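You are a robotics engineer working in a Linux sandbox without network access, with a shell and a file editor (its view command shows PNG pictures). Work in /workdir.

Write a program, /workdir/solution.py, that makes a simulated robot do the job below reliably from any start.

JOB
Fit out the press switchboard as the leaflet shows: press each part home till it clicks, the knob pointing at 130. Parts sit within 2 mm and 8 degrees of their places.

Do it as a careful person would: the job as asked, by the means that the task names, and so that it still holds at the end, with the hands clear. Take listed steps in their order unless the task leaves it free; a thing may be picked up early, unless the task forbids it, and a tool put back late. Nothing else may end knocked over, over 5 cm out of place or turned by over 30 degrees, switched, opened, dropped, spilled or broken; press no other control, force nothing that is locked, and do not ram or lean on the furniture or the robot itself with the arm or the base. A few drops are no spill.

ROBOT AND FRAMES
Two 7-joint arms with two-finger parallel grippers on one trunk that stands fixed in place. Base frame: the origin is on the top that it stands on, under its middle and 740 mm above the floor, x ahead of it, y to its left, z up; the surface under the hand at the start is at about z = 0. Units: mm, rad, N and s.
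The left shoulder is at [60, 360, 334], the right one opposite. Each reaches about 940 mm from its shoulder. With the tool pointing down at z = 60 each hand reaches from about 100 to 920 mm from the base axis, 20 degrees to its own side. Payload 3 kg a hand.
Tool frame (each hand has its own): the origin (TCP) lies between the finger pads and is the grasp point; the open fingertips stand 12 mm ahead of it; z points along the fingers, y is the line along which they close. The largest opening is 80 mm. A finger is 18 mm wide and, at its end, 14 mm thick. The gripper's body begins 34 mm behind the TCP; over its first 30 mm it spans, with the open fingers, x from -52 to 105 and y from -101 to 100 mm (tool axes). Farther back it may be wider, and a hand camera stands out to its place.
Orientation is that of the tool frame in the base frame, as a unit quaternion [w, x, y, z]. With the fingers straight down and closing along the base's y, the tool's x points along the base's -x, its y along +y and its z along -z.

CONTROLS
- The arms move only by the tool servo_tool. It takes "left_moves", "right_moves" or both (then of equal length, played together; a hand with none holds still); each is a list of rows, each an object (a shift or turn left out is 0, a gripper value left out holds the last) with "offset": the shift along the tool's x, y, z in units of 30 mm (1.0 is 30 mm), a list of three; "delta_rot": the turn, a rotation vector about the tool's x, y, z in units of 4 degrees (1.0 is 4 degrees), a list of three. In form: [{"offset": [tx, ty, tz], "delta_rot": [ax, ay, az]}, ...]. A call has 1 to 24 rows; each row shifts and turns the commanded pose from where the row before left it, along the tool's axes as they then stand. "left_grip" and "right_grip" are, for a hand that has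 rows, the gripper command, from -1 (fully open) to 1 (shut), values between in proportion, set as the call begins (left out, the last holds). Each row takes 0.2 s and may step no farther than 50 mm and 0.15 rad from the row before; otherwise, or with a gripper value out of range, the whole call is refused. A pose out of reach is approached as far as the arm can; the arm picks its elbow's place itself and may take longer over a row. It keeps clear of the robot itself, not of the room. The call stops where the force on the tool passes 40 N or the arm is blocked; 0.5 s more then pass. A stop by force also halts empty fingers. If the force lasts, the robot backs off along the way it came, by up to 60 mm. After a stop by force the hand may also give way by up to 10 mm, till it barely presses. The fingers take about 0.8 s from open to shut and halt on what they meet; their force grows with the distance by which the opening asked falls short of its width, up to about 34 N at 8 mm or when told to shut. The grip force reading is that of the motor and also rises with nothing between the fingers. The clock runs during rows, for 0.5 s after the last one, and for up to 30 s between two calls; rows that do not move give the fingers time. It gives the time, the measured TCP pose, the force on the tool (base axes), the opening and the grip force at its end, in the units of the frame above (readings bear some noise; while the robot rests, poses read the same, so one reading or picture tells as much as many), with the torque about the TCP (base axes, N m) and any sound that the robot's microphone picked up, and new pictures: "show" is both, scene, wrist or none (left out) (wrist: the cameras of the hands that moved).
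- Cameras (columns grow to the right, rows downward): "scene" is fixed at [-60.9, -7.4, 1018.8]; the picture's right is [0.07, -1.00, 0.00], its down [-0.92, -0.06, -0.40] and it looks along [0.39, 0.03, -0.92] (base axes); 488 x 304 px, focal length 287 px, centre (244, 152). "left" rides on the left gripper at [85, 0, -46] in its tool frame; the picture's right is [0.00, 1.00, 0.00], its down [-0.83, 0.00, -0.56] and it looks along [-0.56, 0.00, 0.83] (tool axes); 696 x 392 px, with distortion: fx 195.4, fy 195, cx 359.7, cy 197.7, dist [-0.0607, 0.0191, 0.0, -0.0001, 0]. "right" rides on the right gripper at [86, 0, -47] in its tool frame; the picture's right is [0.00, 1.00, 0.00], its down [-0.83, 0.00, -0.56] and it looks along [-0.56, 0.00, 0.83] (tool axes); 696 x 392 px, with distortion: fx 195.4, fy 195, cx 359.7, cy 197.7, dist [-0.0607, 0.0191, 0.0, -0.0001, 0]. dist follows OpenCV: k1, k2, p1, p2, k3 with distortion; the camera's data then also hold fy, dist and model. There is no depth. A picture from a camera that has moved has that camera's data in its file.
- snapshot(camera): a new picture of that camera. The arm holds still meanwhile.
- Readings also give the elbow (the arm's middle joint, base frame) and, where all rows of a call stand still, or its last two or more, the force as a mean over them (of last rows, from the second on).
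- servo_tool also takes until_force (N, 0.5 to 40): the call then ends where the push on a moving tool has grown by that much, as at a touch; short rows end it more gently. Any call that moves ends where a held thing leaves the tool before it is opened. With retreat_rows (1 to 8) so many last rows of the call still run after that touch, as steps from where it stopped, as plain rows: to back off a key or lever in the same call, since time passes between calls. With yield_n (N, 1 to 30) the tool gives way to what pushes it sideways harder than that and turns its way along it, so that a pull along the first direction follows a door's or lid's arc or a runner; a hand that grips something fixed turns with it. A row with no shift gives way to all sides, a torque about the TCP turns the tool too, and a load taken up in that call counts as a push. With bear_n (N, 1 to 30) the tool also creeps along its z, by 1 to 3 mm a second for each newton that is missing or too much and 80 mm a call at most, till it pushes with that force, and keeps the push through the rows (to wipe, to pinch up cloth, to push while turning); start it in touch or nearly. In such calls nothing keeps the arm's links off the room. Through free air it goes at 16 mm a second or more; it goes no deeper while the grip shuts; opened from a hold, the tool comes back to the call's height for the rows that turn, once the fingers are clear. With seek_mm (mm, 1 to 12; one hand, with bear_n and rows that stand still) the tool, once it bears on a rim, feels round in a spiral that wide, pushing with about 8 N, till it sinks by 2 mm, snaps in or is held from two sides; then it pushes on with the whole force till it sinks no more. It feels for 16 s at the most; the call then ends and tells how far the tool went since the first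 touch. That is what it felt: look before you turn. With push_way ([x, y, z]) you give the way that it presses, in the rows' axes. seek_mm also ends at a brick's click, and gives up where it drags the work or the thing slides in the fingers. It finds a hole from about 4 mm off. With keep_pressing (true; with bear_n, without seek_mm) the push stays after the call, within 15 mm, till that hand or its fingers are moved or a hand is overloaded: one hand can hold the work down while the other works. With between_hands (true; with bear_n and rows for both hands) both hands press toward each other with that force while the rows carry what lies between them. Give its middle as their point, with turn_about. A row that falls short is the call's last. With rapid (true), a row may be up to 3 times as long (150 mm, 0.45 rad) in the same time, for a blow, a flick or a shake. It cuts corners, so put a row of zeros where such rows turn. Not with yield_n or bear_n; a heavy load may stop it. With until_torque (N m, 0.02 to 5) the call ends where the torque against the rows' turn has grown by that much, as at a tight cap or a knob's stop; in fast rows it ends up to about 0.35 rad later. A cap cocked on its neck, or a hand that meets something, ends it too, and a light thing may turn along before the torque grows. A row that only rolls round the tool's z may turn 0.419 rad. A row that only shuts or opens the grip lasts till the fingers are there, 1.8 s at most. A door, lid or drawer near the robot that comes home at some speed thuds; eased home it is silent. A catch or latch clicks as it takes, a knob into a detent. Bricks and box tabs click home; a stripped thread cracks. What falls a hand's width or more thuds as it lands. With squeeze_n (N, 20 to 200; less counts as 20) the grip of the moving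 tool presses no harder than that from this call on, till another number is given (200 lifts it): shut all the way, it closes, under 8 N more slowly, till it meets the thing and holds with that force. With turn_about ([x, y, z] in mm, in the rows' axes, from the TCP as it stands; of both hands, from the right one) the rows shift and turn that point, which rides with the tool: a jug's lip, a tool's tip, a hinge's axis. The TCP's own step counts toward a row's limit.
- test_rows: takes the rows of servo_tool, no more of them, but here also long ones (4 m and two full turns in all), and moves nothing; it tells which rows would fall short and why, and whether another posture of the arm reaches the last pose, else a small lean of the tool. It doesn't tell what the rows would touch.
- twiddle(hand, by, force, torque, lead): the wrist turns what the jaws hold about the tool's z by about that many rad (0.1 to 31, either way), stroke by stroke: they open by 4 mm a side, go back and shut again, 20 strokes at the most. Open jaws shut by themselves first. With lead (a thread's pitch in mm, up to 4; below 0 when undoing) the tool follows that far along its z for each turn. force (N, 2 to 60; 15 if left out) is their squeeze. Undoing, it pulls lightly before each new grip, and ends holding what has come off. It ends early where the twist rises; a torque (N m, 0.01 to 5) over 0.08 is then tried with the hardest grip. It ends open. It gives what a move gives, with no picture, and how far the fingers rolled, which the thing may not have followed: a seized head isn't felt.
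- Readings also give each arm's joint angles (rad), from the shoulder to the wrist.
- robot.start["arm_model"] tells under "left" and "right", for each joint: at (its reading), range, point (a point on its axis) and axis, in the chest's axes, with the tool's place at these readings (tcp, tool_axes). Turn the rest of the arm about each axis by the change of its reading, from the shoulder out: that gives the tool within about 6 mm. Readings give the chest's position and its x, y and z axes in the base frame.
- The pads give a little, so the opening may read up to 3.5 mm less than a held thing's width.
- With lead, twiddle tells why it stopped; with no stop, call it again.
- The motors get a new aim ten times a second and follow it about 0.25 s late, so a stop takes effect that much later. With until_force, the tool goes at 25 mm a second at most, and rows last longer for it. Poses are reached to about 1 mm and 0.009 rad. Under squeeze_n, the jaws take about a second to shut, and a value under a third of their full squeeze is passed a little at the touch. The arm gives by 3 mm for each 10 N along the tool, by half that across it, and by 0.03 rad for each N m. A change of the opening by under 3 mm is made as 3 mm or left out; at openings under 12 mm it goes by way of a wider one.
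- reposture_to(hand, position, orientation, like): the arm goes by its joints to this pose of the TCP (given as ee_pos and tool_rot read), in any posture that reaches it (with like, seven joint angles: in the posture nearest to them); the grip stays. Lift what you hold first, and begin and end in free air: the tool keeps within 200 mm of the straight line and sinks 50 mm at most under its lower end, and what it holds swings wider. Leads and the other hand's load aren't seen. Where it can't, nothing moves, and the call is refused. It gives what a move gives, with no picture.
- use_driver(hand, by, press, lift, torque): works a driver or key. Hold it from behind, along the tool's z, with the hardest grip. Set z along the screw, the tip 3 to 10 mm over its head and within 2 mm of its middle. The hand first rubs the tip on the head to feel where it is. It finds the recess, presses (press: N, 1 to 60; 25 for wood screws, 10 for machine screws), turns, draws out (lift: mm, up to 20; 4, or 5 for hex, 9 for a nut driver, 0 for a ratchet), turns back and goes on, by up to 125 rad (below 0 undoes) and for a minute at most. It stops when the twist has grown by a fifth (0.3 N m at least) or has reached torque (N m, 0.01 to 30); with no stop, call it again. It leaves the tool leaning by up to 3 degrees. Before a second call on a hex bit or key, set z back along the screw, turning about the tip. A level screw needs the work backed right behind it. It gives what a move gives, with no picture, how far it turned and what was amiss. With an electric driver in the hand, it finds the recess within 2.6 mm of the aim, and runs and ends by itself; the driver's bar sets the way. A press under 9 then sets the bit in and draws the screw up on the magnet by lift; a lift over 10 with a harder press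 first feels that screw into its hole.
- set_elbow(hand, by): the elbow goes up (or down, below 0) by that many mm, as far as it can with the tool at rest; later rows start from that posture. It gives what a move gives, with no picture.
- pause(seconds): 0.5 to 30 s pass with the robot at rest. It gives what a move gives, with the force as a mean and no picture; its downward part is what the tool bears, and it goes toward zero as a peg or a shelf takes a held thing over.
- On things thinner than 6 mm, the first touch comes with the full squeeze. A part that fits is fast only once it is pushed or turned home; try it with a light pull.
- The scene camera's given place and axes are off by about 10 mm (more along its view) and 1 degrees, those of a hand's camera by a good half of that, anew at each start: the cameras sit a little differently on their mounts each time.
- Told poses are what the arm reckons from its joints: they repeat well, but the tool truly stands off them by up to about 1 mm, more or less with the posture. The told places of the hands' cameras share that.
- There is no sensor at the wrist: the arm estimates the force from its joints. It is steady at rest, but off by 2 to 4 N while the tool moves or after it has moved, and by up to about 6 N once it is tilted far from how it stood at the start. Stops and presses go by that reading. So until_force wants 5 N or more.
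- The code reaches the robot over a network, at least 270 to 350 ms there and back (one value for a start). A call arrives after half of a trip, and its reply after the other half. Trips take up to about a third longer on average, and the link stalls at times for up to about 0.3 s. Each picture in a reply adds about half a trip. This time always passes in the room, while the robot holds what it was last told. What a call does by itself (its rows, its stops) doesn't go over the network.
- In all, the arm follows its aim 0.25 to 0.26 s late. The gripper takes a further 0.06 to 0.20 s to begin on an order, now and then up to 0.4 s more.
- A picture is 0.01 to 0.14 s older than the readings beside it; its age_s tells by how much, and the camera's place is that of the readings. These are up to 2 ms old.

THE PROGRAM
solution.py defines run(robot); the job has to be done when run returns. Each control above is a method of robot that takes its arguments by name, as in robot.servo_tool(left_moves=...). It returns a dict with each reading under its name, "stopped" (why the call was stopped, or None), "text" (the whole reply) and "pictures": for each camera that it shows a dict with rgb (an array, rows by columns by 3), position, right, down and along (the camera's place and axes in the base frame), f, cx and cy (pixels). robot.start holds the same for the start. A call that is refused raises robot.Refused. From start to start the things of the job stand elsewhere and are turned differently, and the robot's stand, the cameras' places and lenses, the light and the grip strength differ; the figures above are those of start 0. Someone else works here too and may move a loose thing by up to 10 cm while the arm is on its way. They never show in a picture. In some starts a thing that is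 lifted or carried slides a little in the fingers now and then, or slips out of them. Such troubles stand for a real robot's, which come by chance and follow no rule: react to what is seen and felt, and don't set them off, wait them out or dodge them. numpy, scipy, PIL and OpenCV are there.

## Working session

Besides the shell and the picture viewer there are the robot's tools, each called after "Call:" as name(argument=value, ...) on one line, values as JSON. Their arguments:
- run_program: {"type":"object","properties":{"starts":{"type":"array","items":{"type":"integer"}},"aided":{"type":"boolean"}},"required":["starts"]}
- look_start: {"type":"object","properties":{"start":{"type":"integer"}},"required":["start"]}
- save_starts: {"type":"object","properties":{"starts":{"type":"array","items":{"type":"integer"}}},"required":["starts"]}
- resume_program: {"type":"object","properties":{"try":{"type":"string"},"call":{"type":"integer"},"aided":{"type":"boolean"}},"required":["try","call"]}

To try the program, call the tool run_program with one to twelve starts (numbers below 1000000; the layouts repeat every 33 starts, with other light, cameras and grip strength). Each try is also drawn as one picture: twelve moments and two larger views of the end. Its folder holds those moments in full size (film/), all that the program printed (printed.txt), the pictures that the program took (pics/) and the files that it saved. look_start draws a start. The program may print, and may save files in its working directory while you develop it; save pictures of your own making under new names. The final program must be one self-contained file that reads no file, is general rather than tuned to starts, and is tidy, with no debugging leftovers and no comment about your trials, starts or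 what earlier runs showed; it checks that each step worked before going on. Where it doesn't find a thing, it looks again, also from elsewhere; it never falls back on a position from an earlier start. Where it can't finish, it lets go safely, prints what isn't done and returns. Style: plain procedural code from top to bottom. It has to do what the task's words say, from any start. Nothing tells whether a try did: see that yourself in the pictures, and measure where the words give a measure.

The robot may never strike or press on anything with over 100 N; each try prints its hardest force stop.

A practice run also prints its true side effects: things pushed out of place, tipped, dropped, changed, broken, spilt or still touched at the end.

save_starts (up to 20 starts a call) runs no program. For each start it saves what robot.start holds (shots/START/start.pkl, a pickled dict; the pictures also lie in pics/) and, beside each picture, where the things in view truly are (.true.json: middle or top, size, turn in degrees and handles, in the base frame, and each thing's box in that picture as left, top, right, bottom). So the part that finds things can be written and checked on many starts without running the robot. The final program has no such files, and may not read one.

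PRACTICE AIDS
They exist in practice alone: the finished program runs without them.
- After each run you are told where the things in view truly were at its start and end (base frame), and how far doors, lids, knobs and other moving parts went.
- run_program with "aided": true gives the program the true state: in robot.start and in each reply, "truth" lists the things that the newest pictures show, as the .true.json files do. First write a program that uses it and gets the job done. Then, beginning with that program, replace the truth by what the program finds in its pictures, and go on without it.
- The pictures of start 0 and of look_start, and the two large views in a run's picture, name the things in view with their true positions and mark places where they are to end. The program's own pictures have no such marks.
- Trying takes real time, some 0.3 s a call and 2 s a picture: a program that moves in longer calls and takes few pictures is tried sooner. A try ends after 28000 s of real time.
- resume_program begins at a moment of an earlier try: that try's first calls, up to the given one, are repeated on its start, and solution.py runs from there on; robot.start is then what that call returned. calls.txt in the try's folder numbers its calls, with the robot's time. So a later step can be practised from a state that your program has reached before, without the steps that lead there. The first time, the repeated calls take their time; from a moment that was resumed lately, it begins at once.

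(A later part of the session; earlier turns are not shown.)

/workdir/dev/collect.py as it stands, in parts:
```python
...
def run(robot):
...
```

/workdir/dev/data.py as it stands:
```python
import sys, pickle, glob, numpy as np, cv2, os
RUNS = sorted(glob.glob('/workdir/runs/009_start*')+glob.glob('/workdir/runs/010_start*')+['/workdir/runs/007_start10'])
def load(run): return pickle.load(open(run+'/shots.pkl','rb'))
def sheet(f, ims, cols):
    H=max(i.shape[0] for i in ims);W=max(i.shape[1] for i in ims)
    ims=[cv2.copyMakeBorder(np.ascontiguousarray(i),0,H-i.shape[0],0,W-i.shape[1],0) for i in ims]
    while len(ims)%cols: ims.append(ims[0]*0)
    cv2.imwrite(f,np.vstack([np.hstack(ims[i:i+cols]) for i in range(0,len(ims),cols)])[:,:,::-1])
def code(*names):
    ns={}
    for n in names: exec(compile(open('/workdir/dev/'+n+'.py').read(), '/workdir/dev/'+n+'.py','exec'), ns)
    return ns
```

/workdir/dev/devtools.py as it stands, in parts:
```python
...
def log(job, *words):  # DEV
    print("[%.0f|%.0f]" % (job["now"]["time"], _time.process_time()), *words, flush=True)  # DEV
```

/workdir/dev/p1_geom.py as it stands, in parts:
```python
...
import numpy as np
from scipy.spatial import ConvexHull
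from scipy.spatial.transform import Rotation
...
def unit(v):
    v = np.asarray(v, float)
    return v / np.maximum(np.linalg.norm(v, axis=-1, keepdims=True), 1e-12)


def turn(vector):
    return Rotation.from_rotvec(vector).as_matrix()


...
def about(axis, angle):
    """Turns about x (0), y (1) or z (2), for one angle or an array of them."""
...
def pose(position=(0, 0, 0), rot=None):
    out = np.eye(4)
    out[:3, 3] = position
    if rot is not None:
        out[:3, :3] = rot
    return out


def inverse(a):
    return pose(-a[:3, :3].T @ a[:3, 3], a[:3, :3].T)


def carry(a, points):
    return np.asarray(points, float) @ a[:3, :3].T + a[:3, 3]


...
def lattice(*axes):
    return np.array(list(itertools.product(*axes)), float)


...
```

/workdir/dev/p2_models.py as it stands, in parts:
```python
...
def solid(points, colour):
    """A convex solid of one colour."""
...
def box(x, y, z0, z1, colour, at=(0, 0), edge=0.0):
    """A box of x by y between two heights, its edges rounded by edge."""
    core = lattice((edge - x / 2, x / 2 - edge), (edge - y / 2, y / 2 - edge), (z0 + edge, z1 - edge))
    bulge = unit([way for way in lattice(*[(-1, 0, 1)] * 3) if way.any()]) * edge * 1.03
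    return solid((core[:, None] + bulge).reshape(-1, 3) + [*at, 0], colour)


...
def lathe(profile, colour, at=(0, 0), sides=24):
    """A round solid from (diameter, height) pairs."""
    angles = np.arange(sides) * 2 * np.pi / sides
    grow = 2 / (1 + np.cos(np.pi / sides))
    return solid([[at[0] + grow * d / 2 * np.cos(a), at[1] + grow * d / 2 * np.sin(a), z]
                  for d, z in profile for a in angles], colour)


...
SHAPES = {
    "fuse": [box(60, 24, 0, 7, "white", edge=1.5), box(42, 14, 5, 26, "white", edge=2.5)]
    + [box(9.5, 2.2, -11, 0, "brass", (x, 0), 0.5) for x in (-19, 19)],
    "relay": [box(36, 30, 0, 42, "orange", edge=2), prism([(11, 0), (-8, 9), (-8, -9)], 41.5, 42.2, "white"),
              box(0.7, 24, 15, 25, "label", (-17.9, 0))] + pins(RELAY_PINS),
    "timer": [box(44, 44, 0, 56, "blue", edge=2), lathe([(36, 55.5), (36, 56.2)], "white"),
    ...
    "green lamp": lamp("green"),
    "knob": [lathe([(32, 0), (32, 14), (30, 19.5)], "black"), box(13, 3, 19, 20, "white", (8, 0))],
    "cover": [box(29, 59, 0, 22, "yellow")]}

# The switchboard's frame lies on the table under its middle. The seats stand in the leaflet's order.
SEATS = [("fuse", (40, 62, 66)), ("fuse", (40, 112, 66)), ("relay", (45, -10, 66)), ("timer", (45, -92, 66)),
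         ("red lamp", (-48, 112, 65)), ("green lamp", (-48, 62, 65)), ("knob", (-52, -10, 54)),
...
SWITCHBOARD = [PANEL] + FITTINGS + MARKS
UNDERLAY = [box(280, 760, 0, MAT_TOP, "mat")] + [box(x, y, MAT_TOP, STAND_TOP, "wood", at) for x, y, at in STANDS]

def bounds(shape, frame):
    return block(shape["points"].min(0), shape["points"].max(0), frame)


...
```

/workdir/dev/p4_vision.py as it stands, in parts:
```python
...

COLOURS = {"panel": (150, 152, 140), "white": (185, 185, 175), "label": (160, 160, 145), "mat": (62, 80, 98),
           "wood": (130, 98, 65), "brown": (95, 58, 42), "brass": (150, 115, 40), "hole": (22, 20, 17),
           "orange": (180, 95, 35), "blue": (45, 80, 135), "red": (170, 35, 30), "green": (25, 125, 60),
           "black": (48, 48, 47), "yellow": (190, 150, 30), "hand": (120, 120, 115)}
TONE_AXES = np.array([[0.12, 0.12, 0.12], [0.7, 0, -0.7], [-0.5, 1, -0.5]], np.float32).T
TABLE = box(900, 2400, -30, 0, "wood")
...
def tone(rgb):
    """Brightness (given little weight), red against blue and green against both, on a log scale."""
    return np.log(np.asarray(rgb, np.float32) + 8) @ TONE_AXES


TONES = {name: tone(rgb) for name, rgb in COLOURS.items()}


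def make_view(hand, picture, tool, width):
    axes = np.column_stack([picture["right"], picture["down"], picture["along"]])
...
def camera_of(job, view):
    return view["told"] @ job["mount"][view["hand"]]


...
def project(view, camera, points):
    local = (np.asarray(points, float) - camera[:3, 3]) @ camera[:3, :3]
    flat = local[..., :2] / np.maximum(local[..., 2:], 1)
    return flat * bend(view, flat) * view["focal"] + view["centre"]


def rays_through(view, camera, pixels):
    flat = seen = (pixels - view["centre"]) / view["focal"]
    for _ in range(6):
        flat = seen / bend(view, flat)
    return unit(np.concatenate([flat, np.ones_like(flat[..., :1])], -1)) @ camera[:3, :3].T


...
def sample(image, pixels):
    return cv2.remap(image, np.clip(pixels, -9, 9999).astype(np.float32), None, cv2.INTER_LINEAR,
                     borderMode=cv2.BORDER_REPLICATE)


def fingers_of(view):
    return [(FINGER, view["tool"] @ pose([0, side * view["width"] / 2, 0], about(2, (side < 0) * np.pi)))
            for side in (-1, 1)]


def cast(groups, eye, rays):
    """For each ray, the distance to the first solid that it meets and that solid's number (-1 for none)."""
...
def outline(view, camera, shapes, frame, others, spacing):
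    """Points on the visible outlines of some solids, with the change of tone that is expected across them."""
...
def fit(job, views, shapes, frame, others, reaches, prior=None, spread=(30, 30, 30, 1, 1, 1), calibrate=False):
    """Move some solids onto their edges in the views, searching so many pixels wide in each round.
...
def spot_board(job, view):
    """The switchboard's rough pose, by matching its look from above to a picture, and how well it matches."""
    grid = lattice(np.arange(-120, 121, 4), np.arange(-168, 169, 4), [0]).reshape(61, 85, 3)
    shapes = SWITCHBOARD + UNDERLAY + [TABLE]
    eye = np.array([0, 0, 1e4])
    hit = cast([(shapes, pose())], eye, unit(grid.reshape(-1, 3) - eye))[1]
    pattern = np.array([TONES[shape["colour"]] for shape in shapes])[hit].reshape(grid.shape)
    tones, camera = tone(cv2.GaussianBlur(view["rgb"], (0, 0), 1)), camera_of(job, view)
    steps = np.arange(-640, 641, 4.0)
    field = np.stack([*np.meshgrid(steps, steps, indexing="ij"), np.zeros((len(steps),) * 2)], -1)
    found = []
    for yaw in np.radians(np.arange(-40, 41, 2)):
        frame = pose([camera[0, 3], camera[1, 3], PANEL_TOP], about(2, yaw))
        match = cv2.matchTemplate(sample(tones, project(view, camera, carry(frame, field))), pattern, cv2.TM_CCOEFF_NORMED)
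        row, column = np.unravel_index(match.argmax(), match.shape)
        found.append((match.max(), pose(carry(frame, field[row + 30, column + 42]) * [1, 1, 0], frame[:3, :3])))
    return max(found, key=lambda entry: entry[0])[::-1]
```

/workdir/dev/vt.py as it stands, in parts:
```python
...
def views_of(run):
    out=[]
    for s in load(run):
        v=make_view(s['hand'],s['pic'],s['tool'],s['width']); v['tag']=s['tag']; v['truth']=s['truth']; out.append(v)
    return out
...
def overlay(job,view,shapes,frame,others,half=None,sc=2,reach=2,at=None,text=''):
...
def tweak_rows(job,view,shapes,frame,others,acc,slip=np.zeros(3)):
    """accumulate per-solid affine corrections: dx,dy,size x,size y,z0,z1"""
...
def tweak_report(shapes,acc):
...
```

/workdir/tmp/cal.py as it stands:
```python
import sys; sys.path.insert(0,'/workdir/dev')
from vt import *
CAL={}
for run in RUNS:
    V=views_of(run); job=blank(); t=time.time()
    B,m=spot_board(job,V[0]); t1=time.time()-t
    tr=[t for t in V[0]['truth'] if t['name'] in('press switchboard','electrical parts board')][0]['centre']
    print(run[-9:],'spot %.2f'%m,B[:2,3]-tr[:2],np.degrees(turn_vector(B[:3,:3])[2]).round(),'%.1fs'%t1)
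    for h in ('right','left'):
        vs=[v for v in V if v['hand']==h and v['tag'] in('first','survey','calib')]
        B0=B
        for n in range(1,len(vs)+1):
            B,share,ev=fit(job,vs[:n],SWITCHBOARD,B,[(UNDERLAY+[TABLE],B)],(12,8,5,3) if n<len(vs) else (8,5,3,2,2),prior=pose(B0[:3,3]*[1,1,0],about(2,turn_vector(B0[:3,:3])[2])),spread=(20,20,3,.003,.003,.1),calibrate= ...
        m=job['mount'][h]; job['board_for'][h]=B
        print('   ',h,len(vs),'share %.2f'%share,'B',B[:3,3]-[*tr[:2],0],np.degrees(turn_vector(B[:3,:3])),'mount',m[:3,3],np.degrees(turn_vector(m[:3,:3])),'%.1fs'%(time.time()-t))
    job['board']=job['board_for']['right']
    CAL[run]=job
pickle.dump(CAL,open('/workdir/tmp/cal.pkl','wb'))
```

View /workdir/tmp/m.png

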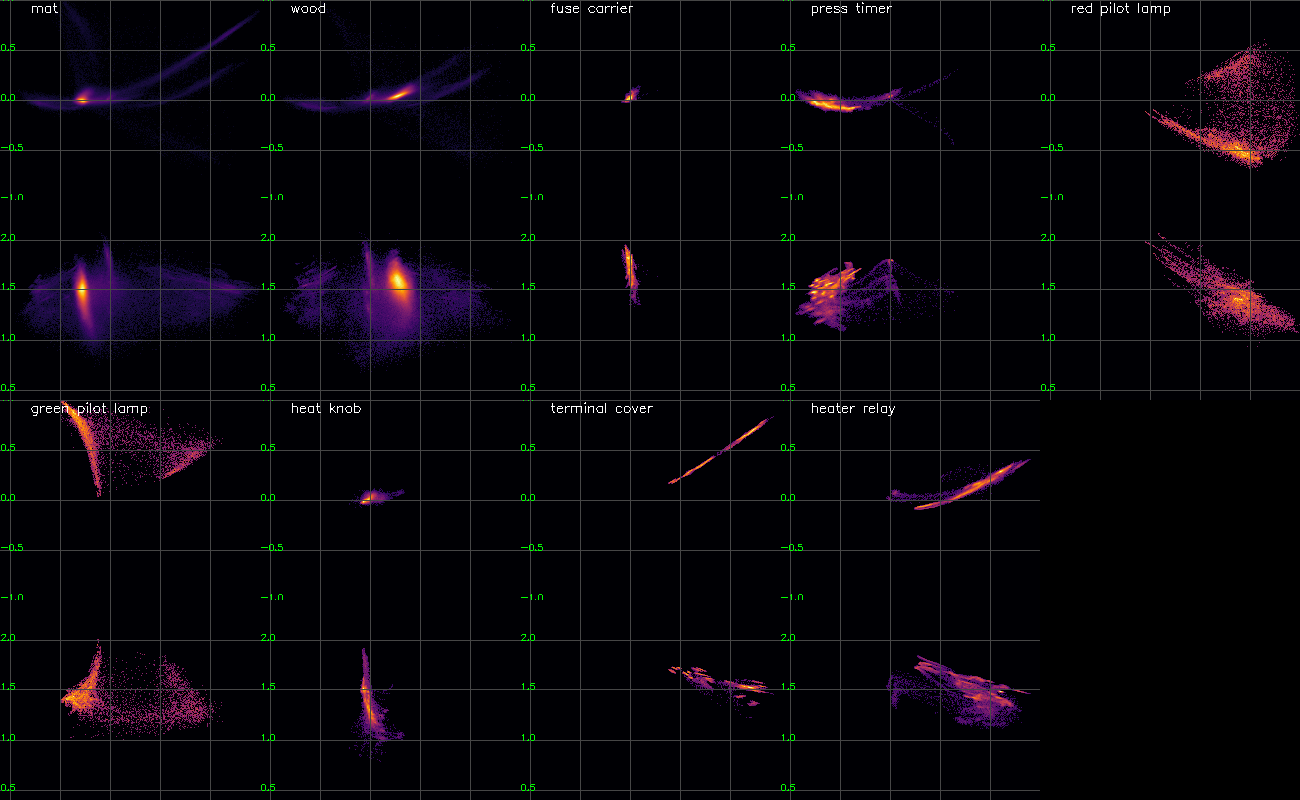

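```bash
cd /workdir && python3 - <<'E'
p='dev/p4_vision.py'; s=open(p).read()
a=s.index("COLOURS = "); b=s.index("TONE_AXES")
s=s[:a]+'''TONES = {"panel": (1.66, 0, 0.03), "white": (1.78, 0, 0.02), "label": (1.7, 0.02, 0.04), "mat": (1.49, -0.27, 0),
         "wood": (1.57, 0.28, 0.04), "brown": (1.44, 0.3, -0.03), "brass": (1.5, 0.65, 0.3), "hole": (1.05, 0.08, 0),
         "orange": (1.49, 0.87, 0.14), "blue": (1.5, -0.62, -0.05), "red": (1.4, 0.88, -0.48), "hand": (1.6, 0, 0),
         "green": (1.42, -0.25, 0.7), "black": (1.3, 0, 0), "yellow": (1.55, 1.0, 0.55)}
# Gloss fades a colour along a curve in the plane of the two hue axes.
HUES = {"mat": [(-0.33, 0), (-0.17, 0)], "wood": [(0.17, 0.03), (0.3, 0.02), (0.42, 0.09)],
        "grey": [(-0.02, 0.01), (0.02, 0.04)], "cloth": [(-0.22, -0.1), (-0.4, -0.15)],
        "orange": [(0.3, -0.09), (0.65, 0.03), (1.4, 0.4)], "yellow": [(0.42, 0.2), (1.4, 0.85)],
        "red": [(0.2, -0.2), (0.9, -0.5), (1.3, -0.45)], "green": [(-0.12, 0.25), (-0.2, 0.6), (-0.5, 1.0)],
        "blue": [(-0.47, -0.07), (-1.0, 0)]}
'''+s[b:]
s=s.replace("TONES = {name: tone(rgb) for name, rgb in COLOURS.items()}\n\n\n","")
s=s.replace("""np.array([TONES[shape["colour"]] for shape in shapes])[hit]""","""np.array([TONES[shape["colour"]] for shape in shapes], np.float32)[hit]""")
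s+='''

# ---------------------------------------------------------------- finding the parts

def bench_of(job, hand):
    """The bench with all that is fixed to it, as groups of solids."""
    return [(SWITCHBOARD + UNDERLAY + [TABLE, LEAFLET], job["board_for"].get(hand, job["board"]))]


def scenery(job, hand, without):
    return bench_of(job, hand) + [(SHAPES[part["kind"]], part["pose"]) for part in job["parts"]
                                  if part["exact"] and not part["held"] and part is not without]


def seen_at(job, view, pixels, groups):
    """The colour and the place in the switchboard's frame of what the known things would show at some pixels."""
    camera, groups = camera_of(job, view), groups + fingers_of(view)
    rays = rays_through(view, camera, pixels)
    depth, hit = cast(groups, camera[:3, 3], rays)
    colours = np.array([shape["colour"] for shapes, _ in groups for shape in shapes] + ["hand"])[hit]
    return colours, carry(inverse(job["board"]), camera[:3, 3] + rays * np.minimum(depth, 5000)[:, None])


def hue_mask(job, view, hues):
    """Where a picture has one of these hues, once its colour cast is taken from the mat, bench and panel."""
    if "hue" not in view:
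        tones = tone(cv2.GaussianBlur(view["rgb"], (0, 0), 0.8))
        pixels = lattice(*(np.arange(4, size, 8) for size in tones.shape[1::-1]))
        colours, places = seen_at(job, view, pixels, bench_of(job, view["hand"]))
        plain = np.isin(colours, ("mat", "wood", "panel")) & np.all(np.abs(places[:, :2] - [-30, 0]) < [190, 460], 1)
        columns, rows = pixels[plain].astype(int).T
        if plain.any():
            tones -= np.median(tones[rows, columns] - [TONES[colour] for colour in colours[plain]], axis=0)
        curves = [np.vstack([np.linspace(a, b, 25) for a, b in zip(way, way[1:])]) for way in HUES.values()]
        cells = lattice(np.arange(150), np.arange(150)) / 50 - 1.5
        table = np.argmin([cKDTree(curve).query(cells)[0] for curve in curves], axis=0).reshape(150, 150)
        index = np.clip(np.round((tones[..., 1:] + 1.5) * 50), 0, 149).astype(int)
        view["hue"], view["brightness"] = table[index[..., 0], index[..., 1]], tones[..., 0]
    return np.isin(view["hue"], [list(HUES).index(hue) for hue in hues])


def patches(job, view, part):
    """Patches of the part's colour that no known thing explains: pixels, place on the bench and area in mm2."""
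    hues, darkest, brightest, height, _ = LOOKS[part["kind"]]
    mask = hue_mask(job, view, hues) & (view["brightness"] > darkest) & (view["brightness"] < brightest)
    mask = cv2.morphologyEx(mask.astype(np.uint8), cv2.MORPH_OPEN, np.ones((3, 3), np.uint8))
    rows, columns = np.nonzero(mask)
    colours, places = seen_at(job, view, np.column_stack([columns, rows]), scenery(job, view["hand"], part))
    known = np.isin(colours, ("hand", "label", "hole") + (("panel", "white", "black") if "grey" in hues else hues))
    known |= np.any(np.abs(places[:, :2] - [-10, 0]) > [340, 620], axis=1)
    mask[rows[known], columns[known]] = 0
    count, labels = cv2.connectedComponents(cv2.dilate(mask, np.ones((3, 3), np.uint8)))
    camera, found = camera_of(job, view), []
    rows, columns = np.nonzero(mask)
    for label in np.nonzero(np.bincount(labels[rows, columns], minlength=count) > 14)[0]:
        pixels = np.column_stack([columns, rows])[labels[rows, columns] == label].astype(float)
        middle = pixels.mean(0)
        ray, right, down = rays_through(view, camera, middle + np.array([[0, 0], [1, 0], [0, 1]]))
        distance = (camera[2, 3] - height - 9) / max(-ray[2], 0.05)
        area = len(pixels) * np.linalg.norm(np.cross(right - ray, down - ray)) * distance ** 2
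        found.append({"pixels": pixels, "place": camera[:3, 3] + ray * distance, "area": area, "distance": distance,
                      "brightness": np.median(view["brightness"][tuple(pixels.astype(int).T[::-1])])})
    return found


def sightings(job, views, part):
    """Places where the views show something of the part's colour and size, the likeliest first."""
    _, _, _, _, area = LOOKS[part["kind"]]
    found = []
    for view in views:
        for patch in patches(job, view, part):
            misfit = np.log(patch["area"] / area) / 0.5
            if part["kind"] in ("fuse", "knob"):
                misfit = np.hypot(misfit, (patch["brightness"] - TONES[SHAPES[part["kind"]][0]["colour"]][0]) / 0.15)
            if abs(misfit) < 2.5:
                found.append((patch["place"], np.exp(-misfit ** 2 / 2) * min(1, 300 / patch["distance"]) ** 2))
    places = []
    while found:
        near = [np.linalg.norm(place - max(found, key=lambda f: f[1])[0]) < 32 for place, _ in found]
        group = list(itertools.compress(found, near))
        places.append((sum(w for _, w in group), np.average([p for p, _ in group], 0, [w ** 2 for _, w in group])))
        found = list(itertools.compress(found, np.logical_not(near)))
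    return sorted(places, key=lambda entry: -entry[0])


def touching_planes(job, views, part, place):
    """Planes (normal, offset) through the cameras that touch the part's patch near a place."""
    planes = []
    for view in views:
        camera = camera_of(job, view)
        distance = np.linalg.norm(place - camera[:3, 3])
        ahead = (place - camera[:3, 3]) / distance
        rays = [rays_through(view, camera, patch["pixels"]) for patch in patches(job, view, part)]
        spreads = [np.linalg.norm(ray - ahead, axis=1) * distance / REACH[part["kind"]] for ray in rays]
        weights = [np.exp(-spread ** 2).sum() for spread in spreads]
        rays = [ray[spread < 1.5] for ray, spread, weight in zip(rays, spreads, weights) if weight > max(5, max(weights) / 4)]
        if rays:
            rays = np.vstack(rays)
            sides = np.array([turn(ahead * a) @ unit(np.cross(ahead, [1, 0.3, 0])) for a in np.arange(16) * np.pi / 8])
            normals = unit(sides - ((rays @ sides.T) / (rays @ ahead)[:, None]).max(0)[:, None] * ahead)
            planes.append(np.column_stack([normals, normals @ camera[:3, 3]]))
    return planes


def rough_poses(kind, planes, count):
    """Different poses in which the part's coloured body touches the planes best."""
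    body = [shape["points"] for shape in SHAPES[kind] if shape["colour"] == SHAPES[kind][0]["colour"] or "lamp" in kind]
    points = solid(np.vstack(body), None)["points"].astype(np.float32)
    heights = np.linspace(-1, 1, 400)
    axes = about(2, np.arange(400) * np.pi * (3 - 5 ** 0.5)) @ about(1, np.arccos(heights))
    spins = about(2, np.zeros(1) if kind in ROUND else np.arange(18) * np.pi / 18)
    rots = (axes[:, None] @ spins).reshape(-1, 3, 3)
    normals = planes[:, :3]
    room = planes[:, 3] - np.array([((normal @ rots).astype(np.float32) @ points.T).max(1) for normal in normals]).T
    weight = np.ones_like(room)
    for _ in range(5):
        system = np.einsum("rm,mij->rij", weight, normals[:, :, None] * normals[:, None]) + 1e-6 * np.eye(3)
        places = np.linalg.solve(system, ((weight * room) @ normals)[..., None])[..., 0]
        weight = 1 / (1 + ((places @ normals.T - room) / 2) ** 2)
    cost, found = -np.log(weight).sum(1), []
    for _ in range(count):
        best = cost.argmin()
        found.append(pose(places[best], rots[best]))
        for variant in lookalikes(kind, found[-1]):
            alike = (rots * variant[:3, :3]).sum(1)
            cost[alike[:, 2] > 0.93 if kind in ROUND else alike.sum(1) > 2.85] = np.inf
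    return found


def lookalikes(kind, at):
    """Poses in which the part's body has the same outline."""
    middle = pose(SHAPES[kind][0]["middle"])
    flips = (0, np.pi) if kind in ("relay", "timer", "knob", "cover") else (0,)
    spins = np.arange(4) * np.pi / 2 if kind == "timer" else (0,) if kind in ROUND else (0, np.pi)
    return [at @ middle @ pose(rot=about(0, flip) @ about(2, spin)) @ inverse(middle) for flip in flips for spin in spins]


def pointer_turned(job, views, at):
    """The knob's pose, turned about its axis so that its pointer lies on the brightest streak of its top."""
    angles = np.radians(np.arange(0, 360, 2))
    streaks = carry(at, lattice(np.arange(4, 14), (0, -3.2, 3.2), [20]) @ about(2, angles).transpose(0, 2, 1))
    score = np.zeros(len(angles))
    for view in views:
        camera = camera_of(job, view)
        facing = max(0, unit(camera[:3, 3] - carry(at, [0, 0, 20])) @ at[:3, 2])
        values = tone(sample(view["rgb"], project(view, camera, streaks)))[..., 0].reshape(len(angles), -1, 3)
        score += facing * np.median(values[..., 0] - values[..., 1:].max(2), axis=1)
    return at @ pose(rot=about(2, angles[score.argmax()]))


def pose_from_views(job, views, part, place):
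    """The part's pose near a place, from two or more views, and the share of its outline that they confirm."""
    kind, others = part["kind"], scenery(job, views[0]["hand"], part)
    planes = touching_planes(job, views, part, place)
    if len(planes) < 2:
        return None, 0
    plain = SHAPES[kind][:1] if kind in ("relay", "timer", "knob") else SHAPES[kind]
    rough = max((fit(job, views, plain, at, others, (5, 3, 2)) for at in rough_poses(kind, np.vstack(planes), 6)),
                key=lambda result: result[2])[0]
    options = [pointer_turned(job, views, at) if kind == "knob" else at for at in lookalikes(kind, rough)]
    if kind in ("fuse", "cover"):
        options = [max(options, key=lambda at: at[2, 2])]
    results = sorted((fit(job, views, SHAPES[kind], at, others, (2, 2)) for at in options), key=lambda r: -r[2])
    job["dev"] = [round(r[2]) for r in results]  # DEV
    return results[0][:2]
'''
open(p,'w').write(s)
p='dev/p1_geom.py'; s=open(p).read()
s=s.replace("import ConvexHull","import ConvexHull, cKDTree"); open(p,'w').write(s)
p='dev/p2_models.py'; s=open(p).read()
s=s.replace('''box(13, 3, 19, 20, "white", (8, 0))],''','''box(13, 3, 19, 20, "white", (8, 0)),
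             lathe([(7, -0.1), (7, 1)], "hole", sides=12)],''')
s=s.replace('''
# The switchboard's frame''','''ROUND = ("red lamp", "green lamp", "knob")
REACH = {kind: solid(np.vstack([s["points"] for s in shapes]), None)["radius"] for kind, shapes in SHAPES.items()}
# How each part shows: its hues, its least and greatest brightness, the height of its middle and its area.
LOOKS = {"fuse": (("grey",), 1.3, 3, 12, 1400), "relay": (("orange",), 0, 3, 15, 1800),
         "timer": (("blue",), 0, 3, 22, 3000), "red lamp": (("red", "yellow"), 0, 3, 11, 480),
         "green lamp": (("green", "yellow"), 0, 3, 11, 480), "knob": (("grey",), 0, 1.7, 11, 900),
         "cover": (("yellow",), 0, 3, 11, 2000)}

# The switchboard's frame''')
s=s.replace('''

def bounds''','''LEAFLET = solid(carry(pose([142, 0, 0], about(1, np.radians(27))), lattice((0, 5), (-480, 60), (0, 300))), "label")


def bounds''')
open(p,'w').write(s)
E
cat >> dev/vt.py <<'E'
KIND={'fuse carrier':'fuse','heater relay':'relay','press timer':'timer','red pilot lamp':'red lamp','green pilot lamp':'green lamp','heat knob':'knob','terminal cover':'cover'}
def middle_of(kind,at):
    P=np.vstack([s['points'] for s in SHAPES[kind]]); return carry(at,(P.min(0)+P.max(0))/2)
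E
cat > tmp/e.py <<'E'
import sys; sys.path.insert(0,'/workdir/dev')
from vt import *
from multiprocessing import Pool
CAL=pickle.load(open('/workdir/tmp/cal.pkl','rb'))
def one(run):
    job=CAL[run]; V=views_of(run); groups={}; out=[]
    for v in V:
        if isinstance(v['tag'],tuple): groups.setdefault(v['tag'],[]).append(v)
    for (n,c),vs in groups.items():
        if len(sys.argv)>1 and not any(k in n for k in sys.argv[1].split(',')): continue
        tr=[[t for t in v['truth'] if t['name']==n and np.linalg.norm(np.array(t['centre'])-c)<3] for v in vs]
        if not all(tr) or len(vs)<2: continue
        part=dict(kind=KIND[n],pose=None,exact=False,held=False); t=time.time()
        at,share=pose_from_views(job,vs,part,np.array(c)+np.random.default_rng(1).normal(0,4,3))
        if at is None: print(run[-7:],n,'none'); continue
        d=middle_of(KIND[n],at)-c; tilt=np.degrees(np.arccos(at[2,2]))
        bad=np.abs(d).max()>2.5 or abs(tilt-tr[0][0]['tilt'])>3
        out.append((run,(n,c),at,share,d,tilt-tr[0][0]['tilt'],job['dev'],time.time()-t,bad))
    return out
if __name__=='__main__':
    R=sum(Pool(2).map(one,RUNS),[]); pickle.dump(R,open('/workdir/tmp/fits.pkl','wb'))
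    for k in KIND:
        r=[x for x in R if x[1][0]==k]
        if not r: continue
        g=[x for x in r if not x[8]]
        print(k,len(r),'bad',len(r)-len(g),'share',np.percentile([x[3] for x in g],[0,50,100]),'d rms',np.sqrt(np.mean([x[4]**2 for x in g],0)),'tilt rms %.2f'%np.sqrt(np.mean([x[5]**2 for x in g])),'t %.1f'%np.mean([x[7] for x in r]),'margins',sorted(x[6][0]-x[6][1] for x in g if len(x[6])>1))
        for x in r:
            if x[8]: print('    BAD',x[0][-7:],x[1][1],'share %.2f'%x[3],x[4],'%.1f'%x[5],x[6])
E
export OMP_NUM_THREADS=1 OPENBLAS_NUM_THREADS=1; python3 tmp/cal.py | awk 'NR%3==1' | cut -c1-60; time python3 tmp/e.py
```

```text
7_start10 spot 0.78 [ -0.7 -13.8] 0.0 0.7s
9_start21 spot 0.86 [-4.2 -5.7] 0.0 0.7s
09_start5 spot 0.80 [-2.7 -4.6] 0.0 0.7s
09_start6 spot 0.69 [2.1 5. ] 0.0 0.7s
0_start16 spot 0.84 [-4.3 -0.5] 0.0 0.7s
0_start17 spot 0.74 [ -5.  -12.6] 0.0 0.6s
0_start19 spot 0.74 [ -6.  -12.9] 0.0 0.7s
10_start2 spot 0.68 [ -0.1 -23.9] 0.0 0.6s
0_start22 spot 0.86 [ 6.4 -2.5] 0.0 0.6s
0_start29 spot 0.71 [-3.21  3.53] 2.0 0.7s
0_start32 spot 0.73 [ 1.2 -8.1] 0.0 0.7s
10_start9 spot 0.73 [ 6.4 -4.3] 0.0 0.6s
fuse carrier 23 bad 0 share [0.45 0.52 0.65] d rms [0.69 0.59 0.68] tilt rms 0.94 t 0.6 margins []
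heater relay 10 bad 0 share [0.29 0.38 0.53] d rms [0.75 0.77 0.95] tilt rms 0.62 t 0.4 margins [24, 29, 37, 56, 56, 58, 67, 69, 69, 90]
press timer 12 bad 0 share [0.39 0.43 0.47] d rms [0.93 0.78 1.07] tilt rms 0.75 t 0.5 margins [29, 33, 38, 41, 52, 52, 66, 68, 70, 80, 96, 120]
red pilot lamp 12 bad 7 share [0.44 0.48 0.52] d rms [1.06 0.49 0.85] tilt rms 1.67 t 0.3 margins []
    BAD start10 (np.float64(145.0), np.float64(-864.0), np.float64(11.0)) share 0.50 [ 0.37 -0.28  0.13] 4.9 [93]
    BAD start21 (np.float64(230.0), np.float64(-778.0), np.float64(15.0)) share 0.37 [2.2  0.84 1.3 ] -4.9 [35]
    BAD _start5 (np.float64(200.0), np.float64(-625.0), np.float64(23.0)) share 0.49 [ 0.65 -0.09  0.72] 4.3 [86]
    BAD start17 (np.float64(196.0), np.float64(-247.0), np.float64(11.0)) share 0.45 [-0.34  0.86 -1.09] 4.9 [69]
    BAD start19 (np.float64(275.0), np.float64(-312.0), np.float64(14.0)) share 0.40 [-1.48 -0.14 -0.14] 3.6 [46]
    BAD _start2 (np.float64(161.0), np.float64(-787.0), np.float64(11.0)) share 0.41 [ 0.71 -1.11 -0.08] 3.2 [55]
    BAD start22 (np.float64(204.0), np.float64(-558.0), np.float64(16.0)) share 0.43 [-0.39 -0.47  0.56] 4.4 [64]
green pilot lamp 11 bad 1 share [0.39 0.44 0.5 ] d rms [1.12 0.58 0.63] tilt rms 1.75 t 0.3 margins []
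    BAD _start9 (np.float64(309.0), np.float64(-222.0), np.float64(23.0)) share 0.39 [-0.97  0.77  0.35] 7.5 [51]
heat knob 12 bad 10 share [0.38 0.43 0.49] d rms [1.41 0.7  0.41] tilt rms 1.75 t 0.4 margins [28, 62]
    BAD start10 (np.float64(313.0), np.float64(-880.0), np.float64(10.0)) share 0.24 [2.51 0.1  0.72] 62.9 [-21, -22]
    BAD start21 (np.float64(184.0), np.float64(-717.0), np.float64(10.0)) share 0.23 [ 1.22 -1.5   4.79] -57.0 [-24, -27]
    BAD _start6 (np.float64(242.0), np.float64(-320.0), np.float64(16.0)) share 0.27 [-0.55  1.68  0.33] 5.8 [-8, -15]
    BAD start16 (np.float64(204.0), np.float64(-788.0), np.float64(15.0)) share 0.38 [ 2.11 -0.45  0.08] 4.8 [43, 18]
    BAD start17 (np.float64(262.0), np.float64(-420.0), np.float64(10.0)) share 0.36 [0.46 0.04 0.54] 6.3 [37, -23]
    BAD start19 (np.float64(237.0), np.float64(-289.0), np.float64(22.0)) share 0.24 [-0.1   0.32  2.79] 114.8 [-21, -25]
    BAD _start2 (np.float64(284.0), np.float64(-844.0), np.float64(22.0)) share 0.43 [ 1.23 -0.24 -0.13] 6.8 [73, 51]
    BAD start29 (np.float64(244.0), np.float64(-197.0), np.float64(22.0)) share 0.30 [-1.86 -0.74  0.83] 49.3 [4, -5]
    BAD start32 (np.float64(263.0), np.float64(-783.0), np.float64(22.0)) share 0.45 [0.58 0.04 0.71] 6.2 [85, 54]
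    BAD _start9 (np.float64(253.0), np.float64(-312.0), np.float64(16.0)) share 0.34 [-0.87  0.6   1.37] 3.3 [31, -18]
terminal cover 11 bad 1 share [0.53 0.55 0.59] d rms [0.83 0.62 0.24] tilt rms 0.60 t 0.4 margins []
    BAD start21 (np.float64(335.0), np.float64(-602.0), np.float64(23.0)) share 0.48 [1.19 0.2  0.96] 3.9 [129]
real	0m21.765s
user	0m38.306s
sys	0m1.785s
```

```bash
cd /workdir && cat > tmp/f.py <<'E'
import sys; sys.path.insert(0,'/workdir/dev')
from vt import *
CAL=pickle.load(open('/workdir/tmp/cal.pkl','rb')); R=pickle.load(open('/workdir/tmp/fits.pkl','rb'))
kinds=sys.argv[1].split(','); acc={}; ims=[]; VV={}
for run,tag,at,share,d,dt,dev,t,bad in R:
    k=KIND[tag[0]]
    if not any(x in k for x in kinds): continue
    job=CAL[run]
    if run not in VV: VV[run]=views_of(run)
    vs=[v for v in VV[run] if v['tag']==tag]; others=scenery(job,vs[0]['hand'],None)
    for v in vs:
        a,_,_=fit(job,[v],SHAPES[k],at,others,(2,2),spread=(.3,.3,.3,.001,.001,.001))
        if abs(dt)<10: tweak_rows(job,v,SHAPES[k],a,others,acc.setdefault('red lamp' if 'lamp' in k else k,{}))
        if len(sys.argv)>2: ims.append(overlay(job,v,SHAPES[k],at,others,int(sys.argv[2]),int(sys.argv[3]),at=middle_of(k,at),text=run.split('start')[1]+' %.0f'%dt))
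for k in acc: print(k); tweak_report(SHAPES[k],acc[k])
if ims: sheet('/workdir/tmp/m.png',ims[:int(sys.argv[5]) if len(sys.argv)>5 else 99],int(sys.argv[4]))
E
python3 tmp/f.py fuse,relay,timer,lamp,cover; python3 tmp/f.py knob 28 3 9
```

```text
fuse
 0 white  n= 3828 at [0.   0.07] size [59.92 23.9 ] z [-0.13  7.49]   d [ 0.    0.07 -0.17 -0.19 -0.08  0.45] mad 0.22
 1 white  n= 2294 at [0.03 0.07] size [43.75 14.42] z [ 4.42 25.73]   d [ 0.03  0.07  1.6   0.27 -0.5  -0.34] mad 0.23
 2 brass  n= 1032 at [-18.97   0.05] size [9.55 2.3 ] z [-10.76  -0.28]   d [ 0.03  0.05  0.02  0.07  0.26 -0.3 ] mad 0.33
 3 brass  n= 1042 at [18.98  0.01] size [9.6  2.29] z [-10.78  -0.27]   d [-0.02  0.01  0.07  0.06  0.23 -0.28] mad 0.33
timer
 0 blue   n= 3674 at [ 0.04 -0.29] size [43.48 44.62] z [ 0.31 55.79]   d [ 0.04 -0.29 -0.64  0.5   0.37 -0.27] mad 0.33
 1 white  n=  513 at [ 0.26 -0.58] size [33.19 34.1 ] z [55.5  56.49]   d [ 0.26 -0.58 -2.97 -2.05  0.    0.29] mad 0.37
 2 red    n=  208 at [ 7.43 -0.05] size [16.55  5.66] z [56.   56.37]   d [-0.57 -0.05  0.55 -0.34  0.   -0.03] mad 0.33
 3 label  n=  272 at [-21.25  -0.09] size [ 2.2  36.48] z [21.95 31.95]   d [ 0.65 -0.09  1.5   0.48  1.95  1.95] mad 0.23
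 4 brass  n=  255 at [12.21 12.55] size [4.31 3.71] z [-10.51  -0.21]   d [ 0.21 -0.45  0.57 -0.03  0.49 -0.21] mad 0.52
 5 brass  n=  360 at [ 11.97 -13.6 ] size [3.97 3.76] z [-10.81  -0.06]   d [-0.03 -0.6   0.23  0.02  0.19 -0.06] mad 0.47
 6 brass  n=  216 at [-12.04   5.63] size [4.21 3.54] z [-10.69  -0.02]   d [-0.04 -0.37  0.47 -0.2   0.31 -0.02] mad 0.52
 7 brass  n=  264 at [-12.05  -6.38] size [4.05 3.53] z [-10.69   0.05]   d [-0.05 -0.38  0.31 -0.22  0.31  0.05] mad 0.43
red lamp
 0 red    n= 2926 at [-0.21 -0.01] size [21.62 21.4 ] z [-0.09 17.76]   d [-0.21 -0.01 -0.48 -0.69 -0.09 -0.24] mad 0.39
 1 brass  n= 1405 at [-0.03 -0.01] size [12.31 12.27] z [-10.61   0.19]   d [-0.03 -0.01  0.25  0.21  0.39  0.19] mad 0.39
cover
 0 yellow n= 3524 at [ 0.02 -0.02] size [28.62 58.64] z [ 0.48 22.44]   d [ 0.02 -0.02 -0.38 -0.36  0.48  0.44] mad 0.18
relay
 0 orange n= 2492 at [-0.03 -0.55] size [35.81 29.64] z [ 0.25 41.83]   d [-0.03 -0.55 -0.31 -0.48  0.31 -0.23] mad 0.30
 1 white  n=  162 at [ 0.9  -0.64] size [19.21 17.6 ] z [41.5  42.68]   d [-0.6  -0.64  0.21 -0.4   0.    0.48] mad 0.21
 2 label  n=  283 at [-18.02  -0.22] size [ 0.77 23.76] z [14.94 27.04]   d [-0.12 -0.22  0.07 -0.24 -0.06  2.04] mad 0.21
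 3 brass  n=  189 at [9.95 8.05] size [3.26 3.83] z [-10.55  -0.  ]   d [-0.05  0.05 -0.48  0.09  0.45 -0.  ] mad 0.69
 4 brass  n=  307 at [10.02 -7.52] size [2.45 2.76] z [-10.91   0.03]   d [ 0.02  0.48 -1.3  -0.98  0.09  0.03] mad 0.72
 5 brass  n=  270 at [-10.24   0.71] size [3.2  2.29] z [-10.75   0.1 ]   d [-0.24  0.71 -0.54 -1.45  0.25  0.1 ] mad 0.73
knob
 0 black  n= 1434 at [-0.04  0.04] size [31.85 31.9 ] z [ 0.13 19.52]   d [-0.04  0.04 -0.28 -0.24  0.13  0.02] mad 0.35
 1 white  n=  312 at [ 8.29 -0.02] size [12.32  2.59] z [19.   20.28]   d [ 0.29 -0.02 -0.68 -0.41  0.    0.28] mad 0.28
 2 hole   n=   25 at [0.13 0.37] size [7.21 6.89] z [0.38 1.  ]   d [ 0.13  0.37  0.09 -0.23  0.48 -0.  ] mad 1.12
```

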